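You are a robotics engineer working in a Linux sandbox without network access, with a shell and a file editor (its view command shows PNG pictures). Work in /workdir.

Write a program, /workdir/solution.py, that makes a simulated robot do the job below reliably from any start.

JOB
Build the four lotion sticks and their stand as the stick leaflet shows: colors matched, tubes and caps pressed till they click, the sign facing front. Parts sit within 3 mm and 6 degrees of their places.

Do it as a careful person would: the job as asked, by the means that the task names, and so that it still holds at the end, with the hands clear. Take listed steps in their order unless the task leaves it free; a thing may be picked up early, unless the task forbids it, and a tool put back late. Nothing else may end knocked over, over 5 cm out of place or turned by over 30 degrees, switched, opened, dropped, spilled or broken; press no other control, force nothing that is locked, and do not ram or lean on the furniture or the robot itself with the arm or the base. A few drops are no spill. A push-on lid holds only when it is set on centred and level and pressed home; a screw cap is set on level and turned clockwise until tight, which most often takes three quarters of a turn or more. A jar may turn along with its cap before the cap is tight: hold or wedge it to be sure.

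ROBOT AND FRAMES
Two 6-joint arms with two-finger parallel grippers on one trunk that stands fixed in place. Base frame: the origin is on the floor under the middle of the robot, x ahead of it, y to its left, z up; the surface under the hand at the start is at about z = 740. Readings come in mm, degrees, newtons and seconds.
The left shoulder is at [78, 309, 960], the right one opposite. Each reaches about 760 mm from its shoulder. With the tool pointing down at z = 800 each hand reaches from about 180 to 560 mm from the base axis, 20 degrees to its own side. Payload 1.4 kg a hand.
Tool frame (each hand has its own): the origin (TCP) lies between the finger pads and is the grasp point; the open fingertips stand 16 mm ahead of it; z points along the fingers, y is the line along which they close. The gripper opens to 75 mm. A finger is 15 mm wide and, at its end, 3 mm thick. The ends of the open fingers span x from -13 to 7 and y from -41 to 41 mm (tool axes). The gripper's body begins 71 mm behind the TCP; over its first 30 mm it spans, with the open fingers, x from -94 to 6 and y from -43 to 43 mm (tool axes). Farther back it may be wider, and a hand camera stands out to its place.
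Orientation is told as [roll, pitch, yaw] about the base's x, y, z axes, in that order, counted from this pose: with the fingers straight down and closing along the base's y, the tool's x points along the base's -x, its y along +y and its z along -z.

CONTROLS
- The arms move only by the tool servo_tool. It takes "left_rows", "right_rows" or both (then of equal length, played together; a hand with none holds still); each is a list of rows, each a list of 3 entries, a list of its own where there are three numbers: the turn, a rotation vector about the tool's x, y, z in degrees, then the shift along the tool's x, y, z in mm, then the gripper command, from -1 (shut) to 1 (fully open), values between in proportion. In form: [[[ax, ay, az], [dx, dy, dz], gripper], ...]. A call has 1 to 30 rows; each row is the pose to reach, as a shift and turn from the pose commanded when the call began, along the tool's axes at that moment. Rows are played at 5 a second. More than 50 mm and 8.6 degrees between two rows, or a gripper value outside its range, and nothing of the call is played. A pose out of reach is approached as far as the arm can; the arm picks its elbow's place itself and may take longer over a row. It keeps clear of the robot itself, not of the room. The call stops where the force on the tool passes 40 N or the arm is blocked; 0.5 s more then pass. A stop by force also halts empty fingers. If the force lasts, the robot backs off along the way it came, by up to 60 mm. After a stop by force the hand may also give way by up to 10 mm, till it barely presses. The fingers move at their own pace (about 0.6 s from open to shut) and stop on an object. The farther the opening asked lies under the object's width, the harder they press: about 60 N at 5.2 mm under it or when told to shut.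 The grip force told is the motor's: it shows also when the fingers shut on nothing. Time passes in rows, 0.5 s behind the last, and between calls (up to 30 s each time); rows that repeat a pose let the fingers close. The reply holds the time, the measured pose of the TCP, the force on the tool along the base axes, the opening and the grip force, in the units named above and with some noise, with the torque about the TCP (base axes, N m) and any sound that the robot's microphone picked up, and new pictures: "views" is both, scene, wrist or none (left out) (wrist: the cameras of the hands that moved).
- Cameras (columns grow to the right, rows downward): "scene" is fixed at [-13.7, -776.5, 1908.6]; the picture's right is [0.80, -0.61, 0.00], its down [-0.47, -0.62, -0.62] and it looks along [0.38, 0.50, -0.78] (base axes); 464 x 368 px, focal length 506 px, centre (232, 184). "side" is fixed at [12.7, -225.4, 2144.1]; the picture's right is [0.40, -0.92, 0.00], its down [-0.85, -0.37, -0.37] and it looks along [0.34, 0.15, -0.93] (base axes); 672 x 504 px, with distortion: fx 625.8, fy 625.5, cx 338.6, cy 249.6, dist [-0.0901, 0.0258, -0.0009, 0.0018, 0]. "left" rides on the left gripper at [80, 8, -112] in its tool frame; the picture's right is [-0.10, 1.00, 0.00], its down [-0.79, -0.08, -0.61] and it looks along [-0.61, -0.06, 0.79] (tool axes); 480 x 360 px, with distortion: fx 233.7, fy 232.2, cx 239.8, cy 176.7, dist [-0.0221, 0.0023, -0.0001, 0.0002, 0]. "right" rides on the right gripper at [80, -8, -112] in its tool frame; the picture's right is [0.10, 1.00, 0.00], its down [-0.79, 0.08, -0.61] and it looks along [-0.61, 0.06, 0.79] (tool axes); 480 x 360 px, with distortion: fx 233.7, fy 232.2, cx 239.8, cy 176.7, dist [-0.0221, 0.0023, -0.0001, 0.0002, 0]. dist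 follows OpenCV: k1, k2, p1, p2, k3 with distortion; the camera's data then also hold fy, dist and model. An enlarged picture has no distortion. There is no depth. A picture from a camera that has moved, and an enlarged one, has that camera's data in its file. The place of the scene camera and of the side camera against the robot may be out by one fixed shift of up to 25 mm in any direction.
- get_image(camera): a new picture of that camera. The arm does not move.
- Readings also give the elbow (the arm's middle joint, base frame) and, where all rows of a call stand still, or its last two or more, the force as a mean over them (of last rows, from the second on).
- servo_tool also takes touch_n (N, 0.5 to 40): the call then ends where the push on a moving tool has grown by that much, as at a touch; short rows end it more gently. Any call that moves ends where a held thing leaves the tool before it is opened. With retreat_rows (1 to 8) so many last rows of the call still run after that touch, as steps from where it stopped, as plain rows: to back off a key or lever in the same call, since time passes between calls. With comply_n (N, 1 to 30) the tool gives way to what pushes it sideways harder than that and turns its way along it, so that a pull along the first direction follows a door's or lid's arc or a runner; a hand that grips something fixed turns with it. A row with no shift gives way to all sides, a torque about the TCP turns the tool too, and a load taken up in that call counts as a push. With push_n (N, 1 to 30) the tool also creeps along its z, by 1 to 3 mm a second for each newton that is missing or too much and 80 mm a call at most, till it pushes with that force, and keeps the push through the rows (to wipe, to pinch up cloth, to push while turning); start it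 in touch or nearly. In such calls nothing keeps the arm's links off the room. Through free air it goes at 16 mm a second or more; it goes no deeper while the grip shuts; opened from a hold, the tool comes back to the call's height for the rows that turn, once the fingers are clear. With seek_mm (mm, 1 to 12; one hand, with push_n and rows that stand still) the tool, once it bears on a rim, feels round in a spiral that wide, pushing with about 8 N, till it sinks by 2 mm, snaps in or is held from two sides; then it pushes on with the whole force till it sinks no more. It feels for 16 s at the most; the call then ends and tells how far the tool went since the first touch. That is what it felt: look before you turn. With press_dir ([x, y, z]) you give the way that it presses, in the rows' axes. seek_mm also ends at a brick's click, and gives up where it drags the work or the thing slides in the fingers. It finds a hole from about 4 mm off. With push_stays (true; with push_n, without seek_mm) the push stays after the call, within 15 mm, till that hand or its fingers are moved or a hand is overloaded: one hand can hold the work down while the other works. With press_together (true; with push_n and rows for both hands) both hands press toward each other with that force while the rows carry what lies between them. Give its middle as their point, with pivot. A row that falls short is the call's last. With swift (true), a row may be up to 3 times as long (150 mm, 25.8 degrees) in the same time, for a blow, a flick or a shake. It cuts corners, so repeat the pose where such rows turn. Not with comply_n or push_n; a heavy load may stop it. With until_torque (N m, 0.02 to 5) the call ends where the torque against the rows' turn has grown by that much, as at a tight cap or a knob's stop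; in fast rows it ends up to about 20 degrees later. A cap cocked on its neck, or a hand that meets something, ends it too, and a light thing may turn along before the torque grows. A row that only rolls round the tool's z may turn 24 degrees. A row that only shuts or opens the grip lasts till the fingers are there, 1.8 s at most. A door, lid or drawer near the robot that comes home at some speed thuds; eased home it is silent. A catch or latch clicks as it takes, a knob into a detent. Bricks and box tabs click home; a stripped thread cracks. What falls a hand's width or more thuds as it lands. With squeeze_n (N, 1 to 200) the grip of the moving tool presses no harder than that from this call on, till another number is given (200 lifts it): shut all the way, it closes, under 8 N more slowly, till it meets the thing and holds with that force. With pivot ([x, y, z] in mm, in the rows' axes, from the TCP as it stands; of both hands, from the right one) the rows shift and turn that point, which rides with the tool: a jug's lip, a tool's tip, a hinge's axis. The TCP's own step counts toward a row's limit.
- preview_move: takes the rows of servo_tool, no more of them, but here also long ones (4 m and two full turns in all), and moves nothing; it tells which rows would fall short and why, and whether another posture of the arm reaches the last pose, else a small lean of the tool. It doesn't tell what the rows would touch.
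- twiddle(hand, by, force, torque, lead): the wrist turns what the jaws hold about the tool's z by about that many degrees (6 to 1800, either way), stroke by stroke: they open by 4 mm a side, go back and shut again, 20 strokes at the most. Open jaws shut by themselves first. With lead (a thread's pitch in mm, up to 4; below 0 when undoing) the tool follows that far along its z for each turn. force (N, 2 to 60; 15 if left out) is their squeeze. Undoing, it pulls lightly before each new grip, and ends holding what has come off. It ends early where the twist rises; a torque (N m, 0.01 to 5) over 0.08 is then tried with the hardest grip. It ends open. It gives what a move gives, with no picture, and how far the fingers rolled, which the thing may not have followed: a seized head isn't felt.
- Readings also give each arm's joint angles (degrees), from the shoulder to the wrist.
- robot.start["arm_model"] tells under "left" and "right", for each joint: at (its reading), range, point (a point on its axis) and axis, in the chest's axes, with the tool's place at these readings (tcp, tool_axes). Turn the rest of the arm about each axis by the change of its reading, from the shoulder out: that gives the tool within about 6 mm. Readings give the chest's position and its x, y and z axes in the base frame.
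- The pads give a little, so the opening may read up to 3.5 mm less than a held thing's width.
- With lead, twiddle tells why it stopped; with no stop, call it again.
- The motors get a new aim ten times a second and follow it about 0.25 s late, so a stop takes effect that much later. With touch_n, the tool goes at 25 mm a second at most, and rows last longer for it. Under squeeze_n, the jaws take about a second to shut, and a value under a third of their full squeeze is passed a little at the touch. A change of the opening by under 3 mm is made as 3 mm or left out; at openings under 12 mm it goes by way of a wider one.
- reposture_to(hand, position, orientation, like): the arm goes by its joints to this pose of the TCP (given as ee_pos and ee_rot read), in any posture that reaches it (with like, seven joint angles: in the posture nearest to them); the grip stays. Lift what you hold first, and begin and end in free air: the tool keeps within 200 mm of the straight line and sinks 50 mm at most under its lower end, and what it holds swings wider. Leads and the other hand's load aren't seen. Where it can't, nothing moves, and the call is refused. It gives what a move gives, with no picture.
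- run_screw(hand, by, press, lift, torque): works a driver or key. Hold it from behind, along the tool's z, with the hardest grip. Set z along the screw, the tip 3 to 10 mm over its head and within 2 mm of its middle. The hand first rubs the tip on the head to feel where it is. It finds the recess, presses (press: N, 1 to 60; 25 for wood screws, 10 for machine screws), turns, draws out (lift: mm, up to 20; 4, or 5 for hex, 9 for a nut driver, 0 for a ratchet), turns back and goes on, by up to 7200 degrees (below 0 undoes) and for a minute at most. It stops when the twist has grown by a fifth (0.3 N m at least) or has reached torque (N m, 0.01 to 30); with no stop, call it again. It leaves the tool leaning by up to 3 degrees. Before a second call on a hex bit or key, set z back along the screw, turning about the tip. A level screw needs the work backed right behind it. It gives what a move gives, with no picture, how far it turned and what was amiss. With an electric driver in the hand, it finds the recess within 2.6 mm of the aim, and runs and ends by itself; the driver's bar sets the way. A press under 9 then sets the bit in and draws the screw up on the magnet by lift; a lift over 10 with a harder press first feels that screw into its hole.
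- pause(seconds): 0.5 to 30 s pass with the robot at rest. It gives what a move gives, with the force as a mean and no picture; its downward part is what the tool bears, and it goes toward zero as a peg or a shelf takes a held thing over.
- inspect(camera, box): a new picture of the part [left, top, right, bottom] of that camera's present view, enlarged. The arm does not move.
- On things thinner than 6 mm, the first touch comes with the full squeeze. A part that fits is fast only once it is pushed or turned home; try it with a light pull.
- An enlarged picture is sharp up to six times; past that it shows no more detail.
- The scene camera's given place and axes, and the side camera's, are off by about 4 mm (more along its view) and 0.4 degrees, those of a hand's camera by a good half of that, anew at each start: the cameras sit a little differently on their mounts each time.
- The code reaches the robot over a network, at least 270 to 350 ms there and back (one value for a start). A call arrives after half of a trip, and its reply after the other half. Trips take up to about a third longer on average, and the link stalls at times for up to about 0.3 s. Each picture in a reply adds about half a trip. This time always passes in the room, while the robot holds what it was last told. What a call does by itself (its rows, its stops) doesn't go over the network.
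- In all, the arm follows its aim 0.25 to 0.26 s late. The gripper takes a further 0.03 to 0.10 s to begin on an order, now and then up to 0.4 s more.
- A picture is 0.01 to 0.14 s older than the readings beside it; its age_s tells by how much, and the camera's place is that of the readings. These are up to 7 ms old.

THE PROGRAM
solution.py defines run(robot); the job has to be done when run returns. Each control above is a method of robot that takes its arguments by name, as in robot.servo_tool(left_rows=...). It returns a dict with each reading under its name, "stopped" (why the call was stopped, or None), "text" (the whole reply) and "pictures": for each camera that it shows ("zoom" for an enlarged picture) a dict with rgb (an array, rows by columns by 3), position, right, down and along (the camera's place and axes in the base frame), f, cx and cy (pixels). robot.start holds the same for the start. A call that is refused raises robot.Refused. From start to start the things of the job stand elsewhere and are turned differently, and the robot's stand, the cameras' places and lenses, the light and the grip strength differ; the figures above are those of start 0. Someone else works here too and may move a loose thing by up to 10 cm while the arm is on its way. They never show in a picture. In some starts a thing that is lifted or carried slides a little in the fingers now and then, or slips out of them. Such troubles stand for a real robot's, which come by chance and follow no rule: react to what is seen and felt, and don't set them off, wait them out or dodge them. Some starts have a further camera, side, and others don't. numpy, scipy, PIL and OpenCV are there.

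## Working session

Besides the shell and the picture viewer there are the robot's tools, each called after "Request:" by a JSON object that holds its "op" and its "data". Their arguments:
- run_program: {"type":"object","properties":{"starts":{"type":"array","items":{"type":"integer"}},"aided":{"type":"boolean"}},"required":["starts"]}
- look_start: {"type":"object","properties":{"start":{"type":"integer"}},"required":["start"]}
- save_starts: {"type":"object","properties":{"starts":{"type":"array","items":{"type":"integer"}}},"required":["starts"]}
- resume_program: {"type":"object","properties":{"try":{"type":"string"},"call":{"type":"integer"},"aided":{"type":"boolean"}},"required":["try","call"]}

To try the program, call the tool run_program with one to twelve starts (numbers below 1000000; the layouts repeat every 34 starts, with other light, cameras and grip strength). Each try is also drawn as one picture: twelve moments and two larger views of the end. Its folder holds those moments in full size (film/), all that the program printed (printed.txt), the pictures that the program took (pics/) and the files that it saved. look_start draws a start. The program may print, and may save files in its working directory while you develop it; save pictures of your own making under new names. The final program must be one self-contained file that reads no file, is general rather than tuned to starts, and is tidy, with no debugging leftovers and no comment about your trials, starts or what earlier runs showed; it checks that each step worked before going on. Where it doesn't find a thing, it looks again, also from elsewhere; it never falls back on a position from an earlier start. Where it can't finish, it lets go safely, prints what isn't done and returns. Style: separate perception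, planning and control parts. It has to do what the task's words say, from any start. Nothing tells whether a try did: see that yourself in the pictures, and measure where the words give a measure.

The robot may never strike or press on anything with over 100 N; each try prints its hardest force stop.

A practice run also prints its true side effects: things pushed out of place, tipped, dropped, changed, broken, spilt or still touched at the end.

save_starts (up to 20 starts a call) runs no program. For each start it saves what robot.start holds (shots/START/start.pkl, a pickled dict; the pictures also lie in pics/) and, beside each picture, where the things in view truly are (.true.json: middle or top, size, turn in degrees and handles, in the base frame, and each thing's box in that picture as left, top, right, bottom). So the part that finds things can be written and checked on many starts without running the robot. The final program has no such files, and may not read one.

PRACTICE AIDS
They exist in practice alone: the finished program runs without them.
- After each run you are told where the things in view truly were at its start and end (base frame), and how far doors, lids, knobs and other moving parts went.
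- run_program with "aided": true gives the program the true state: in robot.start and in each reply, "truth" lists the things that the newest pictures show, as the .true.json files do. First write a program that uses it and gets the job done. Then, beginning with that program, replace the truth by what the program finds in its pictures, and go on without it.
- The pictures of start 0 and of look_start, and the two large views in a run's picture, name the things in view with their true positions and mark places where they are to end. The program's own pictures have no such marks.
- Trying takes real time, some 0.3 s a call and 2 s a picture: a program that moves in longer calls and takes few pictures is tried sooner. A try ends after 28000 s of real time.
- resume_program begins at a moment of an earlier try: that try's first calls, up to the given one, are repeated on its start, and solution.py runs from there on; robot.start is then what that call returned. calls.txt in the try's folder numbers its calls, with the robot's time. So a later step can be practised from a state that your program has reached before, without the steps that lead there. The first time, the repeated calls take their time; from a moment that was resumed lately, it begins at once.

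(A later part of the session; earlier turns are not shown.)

```bash
cd /workdir && ls && wc -l src/* dev/* tools/* && cat src/10_geometry.py src/15_kinematics.py
```

```text
__pycache__
dev
pics
runs
shots
solution.py
src
start0
tools
   100 src/10_geometry.py
    69 src/15_kinematics.py
   260 src/20_shapes.py
   178 src/30_vision.py
    76 src/32_search.py
   276 src/35_world.py
   140 src/40_planning.py
   180 src/42_handling.py
   114 src/50_control.py
   119 src/55_looking.py
    71 src/60_building.py
    57 dev/base0.py
    24 dev/e1.py
     8 dev/e10.py
     9 dev/e11.py
    31 dev/e2.py
    31 dev/e3.py
    12 dev/e4.py
     4 dev/e5.py
    33 dev/e6.py
    13 dev/e7.py
    16 dev/e8.py
     9 dev/e9.py
    70 dev/hooks.py
   102 dev/x.py
    20 tools/cal.py
    73 tools/lib.py
     2 tools/mk.sh
    14 tools/mont.py
    28 tools/simworld.py
    10 tools/st.py
  2149 total
import functools
import itertools
from collections import namedtuple

import cv2
import numpy as np
from scipy.linalg import block_diag
from scipy.sparse import coo_matrix
from scipy.sparse.csgraph import dijkstra
from scipy.spatial import ConvexHull, cKDTree
from scipy.spatial.transform import Rotation

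# ======================================================================================
# Geometry: poses are 4 x 4 matrices, lengths are in mm, angles in degrees
# ======================================================================================

X, Y, Z = np.eye(3)


def shift(*offset):
    pose = np.eye(4)
    pose[:3, 3] = offset[0] if len(offset) == 1 else offset
    return pose


def turn(vector):
    """The rotation by a rotation vector."""
    pose = np.eye(4)
    pose[:3, :3] = cv2.Rodrigues(np.radians(np.asarray(vector, float)))[0]
    return pose


def turn_of(pose):
    skew = np.array([pose[2, 1] - pose[1, 2], pose[0, 2] - pose[2, 0], pose[1, 0] - pose[0, 1]])
    angle = np.arctan2(length(skew), np.trace(pose[:3, :3]) - 1)
    if angle > 3:
        return Rotation.from_matrix(pose[:3, :3]).as_rotvec(degrees=True)
    return skew * np.degrees(angle) / (length(skew) + 1e-15)


def inverse(pose):
    result = np.eye(4)
    result[:3, :3] = pose[:3, :3].T
    result[:3, 3] = -pose[:3, :3].T @ pose[:3, 3]
    return result


def apply(pose, points):
    return np.asarray(points, float) @ pose[:3, :3].T + pose[:3, 3]


def nudge(pose, step, pivot=None):
    """The pose shifted by step[:3] and turned by step[3:] about its origin (outer axes)."""
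    pivot = pose[:3, 3] if pivot is None else pivot
    return shift(pivot + step[:3]) @ turn(step[3:]) @ shift(-pivot) @ pose


def difference(goal, pose):
    """The step that nudges pose to goal."""
    return np.r_[goal[:3, 3] - pose[:3, 3], turn_of(goal @ inverse(pose))]


def cross(a, b):
    return a[..., [1, 2, 0]] * b[..., [2, 0, 1]] - a[..., [2, 0, 1]] * b[..., [1, 2, 0]]


def lever(offset):
    """How a body's step (shift, turn) shows at a point `offset` away from the centre of the turn."""
    slopes = np.eye(6)
    slopes[:3, 3:] = np.radians(cross(np.eye(3), offset)).T
    return slopes


def unit(vectors):
    return vectors / (np.linalg.norm(vectors, axis=-1, keepdims=True) + 1e-12)


def length(vector):
    return float(np.linalg.norm(vector))


def wrap(angle):
    return (angle + 180.0) % 360.0 - 180.0


def bearing(vector):
    return float(np.degrees(np.arctan2(vector[1], vector[0])))


def lean(pose):
    """The angle between a pose's z axis and the vertical."""
    return float(np.degrees(np.arccos(np.clip(pose[2, 2], -1, 1))))


def standing(x, y, z, yaw=0.0):
    return shift(x, y, z) @ turn(Z * yaw)


def yaw_of(pose):
    return bearing(pose[:3, 0])


# ======================================================================================
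# Kinematics
# ======================================================================================

DOWN = np.diag([-1.0, 1.0, -1.0, 1.0])
JOINTS = [0, 1, 3, 4, 5, 6]
WRIST = np.array([0.0, 0.0, -166.0])


def tool_pose(position, heading, tilt=0.0, roll=0.0):
    """Fingers down, then tilted forward towards the heading, then rolled about themselves."""
    return shift(position) @ turn(Z * heading) @ turn(-Y * tilt) @ turn(Z * roll) @ DOWN


class Chain:
    """The joints of one arm."""

    def __init__(self, model, chest):
        self.rest = np.array(model["at"], float)[JOINTS]
        self.limits = np.array(model["range"], float)[JOINTS]
        self.points = apply(chest, np.array(model["point"], float)[JOINTS])
        self.axes = unit(np.array(model["axis"], float)[JOINTS] @ chest[:3, :3].T)
        tool = shift(model["tcp"])
        tool[:3, :3] = Rotation.from_matrix(np.array(model["tool_axes"]).T).as_matrix()
        self.tool = chest @ tool
        self.foot = self.points[0]

    def forward(self, angles):
        """The tool's pose, and the axis and a point of each joint."""
        pose, axes, points = np.eye(4), np.zeros((6, 3)), np.zeros((6, 3))
        for k, (axis, point) in enumerate(zip(self.axes, self.points)):
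            axes[k], points[k] = pose[:3, :3] @ axis, pose[:3, :3] @ point + pose[:3, 3]
            joint = turn(axis * (angles[k] - self.rest[k]))
            joint[:3, 3] = point - joint[:3, :3] @ point
            pose = pose @ joint
        return pose @ self.tool, axes, points

    def jacobian(self, angles, at):
        """How a point that rides with the tool shifts and turns for a degree of each joint."""
        _, axes, points = self.forward(angles)
        return np.vstack([np.radians(cross(axes, at - points)).T, axes.T])

    def refine(self, goal, angles, offsets=0.0):
        """The readings near `angles` that reach a pose when the joints are off by `offsets`, or None."""
        angles, scale = np.array(angles, float), np.array([1, 1, 1, 3, 3, 3])
        for _ in range(18):
            pose, axes, points = self.forward(angles + offsets)
            error = difference(goal, pose) * scale
            if length(error) < 0.02:
                return angles
            slopes = np.vstack([np.radians(cross(axes, pose[:3, 3] - points)).T, 3 * axes.T])
            step = np.linalg.solve(slopes.T @ slopes + 0.01 * np.eye(6), slopes.T @ error)
            angles = np.clip(angles + step * min(1, 35 / abs(step).max()), *self.limits.T)
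        return None

    def solve(self, goal, offsets=0.0):
        """The readings that reach a pose, or None."""
        angles = np.array([self.axes[0, 2] * bearing(apply(goal, WRIST) - self.foot), 30, 85, 50, 90, 0])
        pose, axes, _ = self.forward(angles)
        rest = inverse(pose) @ goal
        roll = bearing((rest[0, 0] + rest[1, 1], rest[1, 0] - rest[0, 1]))
        angles[5] = np.clip(roll * axes[5] @ pose[:3, 2], *self.limits[5])
        return self.refine(goal, angles, offsets)

    def slack(self, angles):
        """How far the joints are from their ends and the elbow from being stretched."""
        return min((angles - self.limits[:, 0]).min(), (self.limits[:, 1] - angles).min(), (angles[2] - 18) / 2)
```

```bash
cd /workdir && cat src/20_shapes.py src/30_vision.py
```

```text
# ======================================================================================
# Perception 1: what the things look like
# ======================================================================================

TABLE_Z = 740.0
TRAY_Z = 745.0
COLOURS = ("purple", "green", "orange", "blue")

# Typical RGB of each material, lit from above and in shade, and how much its gloss varies its colour.
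MATERIALS = {
    "purple": ((140, 106, 195), (40, 35, 57), 0.35),
    "green": ((84, 150, 84), (30, 50, 33), 0.35),
    "orange": ((225, 135, 62), (64, 41, 21), 0.35),
    "blue": ((72, 132, 205), (24, 41, 59), 0.35),
    "pale purple": ((190, 176, 218), (77, 74, 92), 0.2),
    "pale green": ((180, 218, 162), (79, 98, 69), 0.2),
    "pale orange": ((221, 192, 136), (94, 80, 54), 0.2),
    "pale blue": ((161, 199, 219), (73, 95, 106), 0.2),
    "wood": ((175, 140, 90), (53, 48, 30), 0.25),
    "paper": ((205, 210, 195), (65, 69, 61), 0.2),
    "grey": ((170, 180, 178), (65, 71, 68), 0.2),
    "tray": ((157, 176, 178), (83, 92, 93), 0.2),
    "mat": ((115, 146, 130), (62, 80, 71), 0.2),
}
MATERIAL = {name: index for index, name in enumerate(MATERIALS)}
HOLE = len(MATERIALS)
ANYTHING = HOLE + 1

# Points on visible edges: `across` leads from the `inner` material to the `outer` one, and
# `fade` is +1 where the outer side is the darker one, -1 where it is the lighter one.
Contour = namedtuple("Contour", "points along across inner outer fade")


def pick(contour, which):
    return Contour(*(field[which] for field in contour))


class Shape:
    """A rigid model: edges between faces, round walls, and convex solids that hide things."""

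    SPACING = 2.0

    def __init__(self):
        self.edges = []
        self.walls = []
        self.hulls = []
        self.skin = np.zeros((0, 3))

    def solid(self, points):
        points = np.array(points, float)
        hull = ConvexHull(points)
        self.hulls.append(hull.equations[np.unique(hull.equations.round(3), axis=0, return_index=True)[1]])
        skin = np.vstack([points, self.skin] + [np.linspace(a, b, int(length(a - b) / 6) + 2)
                                                for face in hull.simplices
                                                for a, b in itertools.combinations(points[face], 2)])
        self.skin = skin[np.unique(np.round(skin / 5), axis=0, return_index=True)[1]]
        self.middle = (skin.min(0) + skin.max(0)) / 2
        self.radius = np.linalg.norm(skin - self.middle, axis=1).max()
        return self

    def block(self, low, high):
        return self.solid(list(itertools.product(*zip(low, high))))

    def edge(self, points, along, normals, materials, across=None, convex=True, faint=False):
        first, second = (np.broadcast_to(n, points.shape) for n in normals)
        if across is None:
            across = unit(second - first) * (1 if convex else -1)
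        fields = [points, along, across, first, second,
                  [MATERIAL.get(m, m) for m in materials] + [convex + 2 * faint]]
        self.edges.append(np.hstack([np.broadcast_to(f, points.shape) for f in fields]))

    def line(self, start, end, normals, materials, across=None, margin=1.0):
        start, end = np.array(start, float), np.array(end, float)
        along = unit(end - start)
        count = max(2, int(length(end - start) / self.SPACING), min(int(1.5 * length(end - start)), 24))
        points = np.linspace(start + margin * along, end - margin * along, count)
        self.edge(points, along, normals, materials, across)

    def ring(self, radius):
        angles = np.linspace(0, 2 * np.pi, max(12, int(2 * np.pi * radius / 1.5)), endpoint=False)
        outward = np.stack([np.cos(angles), np.sin(angles), 0 * angles], 1)
        return outward, np.cross(Z, outward)

    def patch(self, middle, half_a, half_b, materials):
        """A flat rectangle of one material in another, facing along half_a x half_b."""
        middle, half_a, half_b = (np.array(v, float) for v in (middle, half_a, half_b))
        normal = unit(np.cross(half_a, half_b))
        for out, side in ((half_a, half_b), (-half_a, half_b), (half_b, half_a), (-half_b, half_a)):
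            self.line(middle + out - side, middle + out + side, (normal, normal), materials, unit(out))

    def box(self, low, high, material):
        bounds = np.array([low, high], float)
        for a, b in itertools.combinations(range(3), 2):
            for i, j in itertools.product((0, 1), repeat=2):
                start, end = bounds.copy()
                start[a] = end[a] = bounds[i, a]
                start[b] = end[b] = bounds[j, b]
                normals = (np.eye(3)[a] * (2 * i - 1), np.eye(3)[b] * (2 * j - 1))
                self.line(start, end, normals, (material, material))
        return self.block(low, high)

    def lathe(self, profile, faint=()):
        """A turned part from (radius, height, material from there on), bottom to top.

        Rims at the heights `faint` show only where they are part of the outline.
        """
        corners = np.array([point[:2] for point in profile], float)
        steps = unit(np.diff(corners, axis=0))
        normals = np.stack([steps[:, 1], -steps[:, 0]], 1)
        for k in range(1, len(profile) - 1):
            outward, along = self.ring(corners[k, 0])
            faces = [outward * n[0] + Z * n[1] for n in normals[k - 1:k + 1]]
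            across = unit(outward * (steps[k - 1, 0] + steps[k, 0]) + Z * (steps[k - 1, 1] + steps[k, 1]))
            self.edge(outward * corners[k, 0] + Z * corners[k, 1], along, faces,
                      (profile[k - 1][2], profile[k][2]), across, steps[k] @ normals[k - 1] < 1e-6,
                      corners[k, 1] in faint)
        for (r0, z0, material), (r1, z1, _) in zip(profile, profile[1:]):
            if r0 == r1 and z1 > z0:
                self.walls.append((r0, z0, z1, MATERIAL[material]))
                outward = self.ring(4.0)[0]
                self.solid(np.vstack([outward * r0 + Z * z0, outward * r0 + Z * z1]))
        return self

    def contour(self, eye, up):
        """The edges seen from `eye`; `eye` and the direction `up` are in the shape's axes."""
        if len(self.edges) > 1:
            self.edges = [np.vstack(self.edges)]
        points, along, across, first, second, kind = np.split(self.edges[0], 6, axis=1)
        sight = unit(eye - points)
        sees_first, sees_second = (sight * first).sum(1) > 0.03, (sight * second).sum(1) > 0.03
        both = sees_first & sees_second & (kind[:, 2] < 2)
        outline = (sees_first ^ sees_second) & (kind[:, 2] % 2 > 0)
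        fade = np.where(both, np.maximum(first @ up, 0) - np.maximum(second @ up, 0), 0)
        alike = kind[:, 0] == kind[:, 1]
        parts = [pick(Contour(points, along, np.where(both[:, None], across, unit(first + second)),
                              np.where(sees_first, kind[:, 0], kind[:, 1]).astype(int),
                              np.where(both, kind[:, 1], ANYTHING).astype(int),
                              np.where(alike, np.sign(fade), 0)),
                      outline | (both & (~alike | (abs(fade) > 0.5))))]
        distance = length(eye[:2])
        for radius, low, high, material in self.walls:
            if distance > radius + 1:
                heights = np.linspace(low + 0.7, high - 0.7, max(2, int((high - low) / 1.5)))[:, None]
                ones = np.ones(len(heights), int)
                for side in (-1, 1):
                    angle = np.arctan2(eye[1], eye[0]) + side * np.arccos(radius / distance)
                    outward = np.outer(ones, [np.cos(angle), np.sin(angle), 0])
                    parts.append(Contour(outward * radius + Z * heights, np.outer(ones, Z), outward,
                                         ones * material, ones * ANYTHING, ones * 0.0))
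        contour = Contour(*map(np.concatenate, zip(*parts)))
        return pick(contour, ~self.hides(contour.points, eye, -0.2))

    def hides(self, points, eye, margin):
        """Which points this shape, grown by the margin, hides from the eye."""
        hidden = np.zeros(len(points), bool)
        sight = unit(eye - points)
        near = np.flatnonzero(np.linalg.norm(cross(self.middle - points, sight), axis=1)
                              < self.radius + 2 * abs(margin))
        for planes in self.hulls if len(near) else ():
            height = points[near] @ planes[:, :3].T + planes[:, 3] - margin
            rate = sight[near] @ planes[:, :3].T
            reach = -height / np.where(abs(rate) < 1e-9, 1e-9, rate)
            enter = np.where(rate <= -1e-9, reach, -np.inf).max(1)
            leave = np.where(rate > -1e-9, reach, np.inf).min(1)
            hidden[near] |= (enter < leave) & (leave > max(0.0, 4 * margin))
        return hidden

    def gap(self, points):
        """About the distance of each point from the shape, below 0 inside it."""
        return np.min([(points @ p[:, :3].T + p[:, 3]).max(1) for p in self.hulls], axis=0)


# The stand's axes: x along the row of wells from purple to blue, y to the back, z from its foot.
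STAND_TOP = 30.0
WELL_DEPTH = 7.0
SOCKET_DEPTH = 19.0
WELLS = {colour: np.array([58.0 * k - 87.0, -12.0]) for k, colour in enumerate(COLOURS)}
SOCKETS = (np.array([-100.0, 35.0]), np.array([100.0, 35.0]))


def stand_shape(top=STAND_TOP, well=15.8, socket=8.5, strip=0.3, label=27.2):
    shape = Shape().box((-130, -55, 0), (130, 55, top), "wood")
    outward, along = shape.ring(well)
    for colour, (x, y) in WELLS.items():
        shape.edge(outward * well + (x, y, top), along, (Z, Z), ("wood", ANYTHING), -outward)
        for side in (-1, 1):
            end = np.array([x + side * label, -42, top + strip])
            shape.line(end - 8.5 * Y, end + 8.5 * Y, (Z, Z), (colour, ANYTHING), side * X)
    for x, y in SOCKETS:
        shape.patch((x, y, top), X * socket, Y * socket, (HOLE, "wood"))
    return shape


def tray_shape(a=145.0, b=137.0, h=9.0):
    shape = Shape().block((-a, -b, 0), (a, b, TRAY_Z - TABLE_Z))
    for out, side in ((X * a, Y * b), (-X * a, Y * b), (Y * b, X * a), (-Y * b, X * a)):
        shape.line(out - side + Z * h, out + side + Z * h, (Z, Z), ("tray", "mat"), unit(out), 15)
        shape.block(out - side, out + side - 7 * unit(out) + Z * h)
    return shape


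def dial_shape(c, r=15.0, h=16.0, rb=11.5, hb=23.0, ch=0.9, rs=2.7, hs=51.0, top=55.0):
    return Shape().lathe([(0, 0, c), (r, 0, c), (r, h, c), (rb, h, c), (rb, hb - ch, c), (rb - ch, hb, c),
                          (rs, hb, c), (rs, hs, c), (1.0, top, c), (0, top, c)], [top])


def tube_shape(c, r=15.2, z1=9.5, z2=31.5, hn=42.0, rn=13.5, ri=12.55, h=52.0):
    return Shape().lathe([(0, 0, HOLE), (ri, 0, c), (r, 0, c), (r, z1, "paper"), (r, z2, c), (r, hn, c),
                          (rn, hn, c), (rn, h, c), (ri, h, HOLE), (0, h, HOLE)], [hn, h])


def refill_shape(c, r=11.6, z1=10.3, h=57.3):
    c = "pale " + c
    return Shape().lathe([(0, 0, "grey"), (r, 0, "grey"), (r, z1, c), (r, h, c), (0, h, c)])


def cap_shape(c, r=16.0, ch=1.4, ri=14.0, h=30.0):
    return Shape().lathe([(0, 0, HOLE), (ri, 0, c), (r, 0, c), (r, h - ch, c), (r - ch, h, c), (0, h, c)])


def post_shape(a=8.0, h=150.0, slot=2.5, floor=100.0, back=0.0):
    """The slot opens towards +x."""
    shape = Shape().box((-a, -a, 0), (a, a, h), "wood")
    shape.patch((a, 0, (h + floor) / 2), Y * slot, Z * (h - floor) / 2, (HOLE, "wood"))
    shape.patch(((a + back) / 2, 0, h), X * (a - back) / 2, Y * slot, (HOLE, "wood"))
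    return shape


def sign_shape(a=99.0, t=2.0, h=60.0, strip=11.8):
    """The text faces -y."""
    shape = Shape().block((-a, -t, 0), (a, t, h))
    shape.line((-a, -t, strip), (a, -t, strip), (-Y, -Y), ("wood", "paper"), Z)
    shape.line((-a, -t, h), (a, -t, h), (-Y, Z), ("paper", "wood"))
    shape.line((-a, t, h), (a, t, h), (Y, Z), ("wood", "wood"))
    for side in (-1, 1):
        shape.line((-a, side * t, 0), (a, side * t, 0), (side * Y, -Z), ("wood", "wood"))
        shape.line((side * a, t, 0), (side * a, t, h), (Y, side * X), ("wood", "wood"))
        for low, high, face in ((0, strip, "wood"), (strip, h, "paper")):
            shape.line((side * a, -t, low), (side * a, -t, high), (-Y, side * X), (face, "wood"))
    return shape


# The middle of the pads in the tool's axes.
PAD = np.array([-2.0, 0.0, 6.0])
# Sections of a finger: place along the tool's z, extent along x, thickness.
FINGER = ((16, -6, 5, 3), (0, -14, 6, 5), (-15, -28, 6, 8.5), (-30, -48, 6, 14), (-48, -88, 6, 22), (-66, -88, 6, 26))


@functools.lru_cache(None)
def hand_shape(opening):
    shape = Shape().block((-90, -48, -100), (-4, 48, -58)).block((-80, -35, -230), (-10, 35, -100))
    for side in (-1, 1):
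        for sections in zip(FINGER, FINGER[1:]):
            shape.solid([(x, side * (opening / 2 + y), z) for z, back, front, thick in sections
                         for x in (back, front) for y in (0, thick)])
    return shape


CAMERA_ARM = Shape().block((-15, -20, -135), (97, 20, -98))

# ======================================================================================
# Perception 2: fitting shapes to pictures
# ======================================================================================


def tone(rgb):
    """Colours as (red against green, blue against green, brightness), all logarithmic."""
    level = np.log(np.maximum(np.asarray(rgb, np.float32), 0) + 10)
    red, green, blue = level[..., 0], level[..., 1], level[..., 2]
    return np.stack([red - green, blue - green, (red + green + blue) / 3], -1)


TONES = tone([material[:2] for material in MATERIALS.values()])
GLOSS = np.array([material[2] for material in MATERIALS.values()], np.float32)
NEUTRAL = np.float32([-0.06, -0.02])
GLARE = tone((255, 255, 255))[2]
WARM, BOUNCE = np.float32([0.4, -0.92]), 0.25


def likeness(tones, material, bounce=0.0):
    """How well colours suit a material, 0 to 1; the brightness counts for little.

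    `bounce` is how far light thrown back by wood may tint the shaded sides.
    """
    known = np.minimum(material, HOLE - 1)
    lit, shaded, light = TONES[known, 0], TONES[known, 1], tones[..., 2]
    blend = np.clip((light - lit[..., 2]) / (shaded - lit)[..., 2], 0, 1)[..., None]
    glare = np.clip((light - GLARE) / 0.2 + 1, 0, 1)
    expected = ((lit + blend * (shaded - lit))[..., :2] - NEUTRAL) * (1 - glare[..., None])
    vivid = np.linalg.norm(expected, axis=-1)
    hue = (expected + 1e-4) / np.linalg.norm(expected + 1e-4, axis=-1, keepdims=True)
    off = tones[..., :2] - NEUTRAL - expected
    off = off - np.clip(off @ WARM, 0, bounce * np.minimum(1, 2 * blend[..., 0]))[..., None] * WARM
    noise = 0.035 + 0.1 * glare + 0.05 * np.clip(4.0 - light, 0, 1)
    paler = (off * hue).sum(-1) / (noise + GLOSS[known] * vivid)
    other = (off[..., 0] * hue[..., 1] - off[..., 1] * hue[..., 0]) / (noise + 0.12 * vivid)
    odd = np.maximum(0, np.maximum(shaded[..., 2] - 0.5 - light, light - lit[..., 2] - 0.4)) / 0.25
    return np.where(np.asarray(material) >= HOLE, 1, np.exp(-0.5 * (paler ** 2 + other ** 2 + odd ** 2)))


class View:
    """A picture with its lens and the camera's pose as the robot tells it."""

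    def __init__(self, picture, gain=(1.0, 1.0, 1.0)):
        balanced = np.minimum(picture["rgb"] * np.float32(gain) / min(gain), 255, dtype=np.float32)
        self.rgb = cv2.GaussianBlur(balanced, (0, 0), 0.6)
        self.size = np.array(self.rgb.shape[1::-1])
        self.focal = np.array([picture["f"], picture.get("fy", picture["f"])], float)
        self.centre = np.array([picture["cx"], picture["cy"]], float) - 0.5
        self.dist = np.array(picture.get("dist", np.zeros(5)), float)
        self.pose = shift(picture["position"])
        axes = np.stack([picture["right"], picture["down"], picture["along"]], 1)
        self.pose[:3, :3] = Rotation.from_matrix(axes).as_matrix()
        self.maps = {}

    def pixels(self, points):
        """Where points given in the camera's axes show."""
        depth = np.maximum(points[..., 2], 1.0)
        x, y = np.clip(points[..., 0] / depth, -1.6, 1.6), np.clip(points[..., 1] / depth, -1.6, 1.6)
        k1, k2, p1, p2, k3 = self.dist
        r2 = x * x + y * y
        radial = 1 + r2 * (k1 + r2 * (k2 + r2 * k3))
        bent = np.stack([x * radial + 2 * p1 * x * y + p2 * (r2 + 2 * x * x),
                         y * radial + 2 * p2 * x * y + p1 * (r2 + 2 * y * y)], -1)
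        return bent * self.focal + self.centre

    def rays(self, pixels):
        flat = ((np.asarray(pixels, float) - self.centre) / self.focal).reshape(-1, 1, 2)
        straight = cv2.undistortPoints(flat, np.eye(3), self.dist)[:, 0]
        return np.hstack([straight, np.ones((len(straight), 1))])

    def shows(self, pixels, margin=3):
        return ((pixels >= margin) & (pixels <= self.size - 1 - margin)).all(-1)

    def sample(self, pixels):
        return cv2.remap(self.rgb, pixels.astype(np.float32), None, cv2.INTER_LINEAR,
                         borderMode=cv2.BORDER_REPLICATE)

    def map(self, material):
        if material not in self.maps:
            self.maps[material] = likeness(tone(self.rgb), material).astype(np.float32)
        return self.maps[material]


def visible_contour(view, shape, pose, up, others):
    """A shape's edges in a view, and what share of all they are; poses and `up` are in the camera's axes."""
    contour = shape.contour(inverse(pose)[:3, 3], pose[:3, :3].T @ up)
    points = apply(pose, contour.points)
    keep = view.shows(view.pixels(points)) & (points[:, 2] > 20)
    for other, where in others:
        back = inverse(where)
        keep[keep] = ~other.hides(apply(back, points[keep]), back[:3, 3], 1.0)
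    return pick(contour, keep), keep.sum() / max(1, len(keep))


def trace(view, contour, pose):
    """The pixels of a contour, its normals in the picture, and each point's share of its length."""
    pixels, ahead, beside = (view.pixels(apply(pose, contour.points + 0.1 * step))
                             for step in (0, contour.along, contour.across))
    normals = unit((ahead - pixels)[:, ::-1] * (1, -1))
    normals *= np.sign(((beside - pixels) * normals).sum(1))[:, None]
    return pixels, normals, np.minimum(1.0, np.linalg.norm(ahead - pixels, axis=1) * 5)


def edge_candidates(view, contour, pixels, normals, reach, count=4):
    """For each contour point, the offsets of the edges near it and how well they suit it."""
    side = 8
    steps = np.arange(-2 * int(reach) - side, 2 * int(reach) + side + 1) * 0.5
    lines = pixels[:, None] + steps[None, :, None] * normals[:, None]
    beside = (normals[:, ::-1] * (1, -1))[:, None]
    profile = (view.sample(lines - beside) + view.sample(lines) + view.sample(lines + beside)) / 3

    def moved(values, by):
        return values[:, side + by:values.shape[1] - side + by]

    before, peak, after = (np.linalg.norm(moved(profile, k + 2) - moved(profile, k - 2), axis=2) for k in (-1, 0, 1))
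    contrast = peak / (moved(profile, 0).mean(2) + 30)
    weight = (peak >= before) & (peak > after) & view.shows(moved(lines, 0), 2)
    weight = weight * contrast ** 2 / (contrast ** 2 + 0.08 ** 2)
    tones, second = tone(profile), contour.outer[:, None]
    inner, outer = likeness(tones, contour.inner[:, None], BOUNCE), likeness(tones, second, BOUNCE)
    darker = moved(tones[..., 2], -4) - moved(tones[..., 2], 4)
    weight *= np.maximum(moved(inner, -4), moved(inner, -8)) * np.maximum(moved(outer, 4), moved(outer, 8))
    weight *= np.where(second == ANYTHING, 1 - 0.7 * moved(inner, 6) * np.exp(-(darker / 0.4) ** 2), 1)
    fade = contour.fade[:, None] + (second == HOLE) - (contour.inner[:, None] == HOLE) * 1.0
    weight *= np.where(fade == 0, 1, np.clip(darker * fade / 0.1, 0, 1))
    offsets = steps[side:-side] + 0.25 * (before - after) / np.minimum(before - 2 * peak + after, -1e-6)
    best = np.argsort(-weight, axis=1)[:, :count]
    return np.take_along_axis(offsets, best, 1), np.take_along_axis(weight, best, 1)


# `support` tells for each shape what share of its visible contour lies on fitting edges,
# and `seen` what share of its contour is visible.
Fit = namedtuple("Fit", "values covariance support seen")
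Layer = namedtuple("Layer", "view shape pose up")


def fit_shapes(layers_of, spread, hidden_by=(), reach=8, start=None):
    """Finds the values for which the layers, layers_of(values), lie on the pictures' edges.

    `spread` is the values' covariance about zero before looking. The shapes of one view hide each
    other; `hidden_by` lists further (shape, pose in the camera's axes) that only hide.
    """
    spread = np.asarray(spread, float)
    prior = np.linalg.inv(np.diag(spread ** 2) if spread.ndim == 1 else spread)
    values = np.zeros(len(prior)) if start is None else np.array(start, float)
    for radius in (reach, max(4, reach / 2), 3, 2):
        layers = layers_of(values)
        moved = [layers_of(values + 0.01 * step) for step in np.eye(len(values))]
        rows, seen = [], np.zeros(len(layers))
        for k, layer in enumerate(layers):
            others = [(o.shape, o.pose) for o in layers if o is not layer and o.view is layer.view]
            contour, seen[k] = visible_contour(*layer, others + list(hidden_by))
            if len(contour.points):
                pixels, normals, share = trace(layer.view, contour, layer.pose)
                slopes = [0 * share if np.array_equal(m[k].pose, layer.pose) else
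                          ((layer.view.pixels(apply(m[k].pose, contour.points)) - pixels) * normals).sum(1) / 0.01
                          for m in moved]
                rows.append((np.stack(slopes, 1), *edge_candidates(layer.view, contour, pixels, normals, radius),
                             share, np.full(len(share), k)))
        if not rows:
            return Fit(values, np.linalg.inv(prior), seen, seen)
        slopes, offsets, suits, share, owner = map(np.concatenate, zip(*rows))
        step = np.zeros(len(values))
        for width in np.geomspace(radius / 2, max(0.6, radius / 5), 6):
            pull = suits * np.exp(-0.5 * ((offsets - (slopes @ step)[:, None]) / width) ** 2)
            target = (pull * offsets).sum(1) / (pull.sum(1) + 1e-9)
            trust = pull.sum(1) / (pull.sum(1) + 0.15)
            weight = trust * share / (2.0 + width ** 2)
            information = slopes.T @ (slopes * weight[:, None]) + prior
            step = np.linalg.solve(information, slopes.T @ (weight * target) - prior @ values)
        values = values + step
    close = suits * np.exp(-0.5 * (offsets - (slopes @ step)[:, None]) ** 2)
    support = np.bincount(owner, share * np.minimum(1, close.max(1) / 0.3), len(layers))
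    support = support / (np.bincount(owner, share, len(layers)) + 6)
    return Fit(values, np.linalg.inv(information), support, seen)
```

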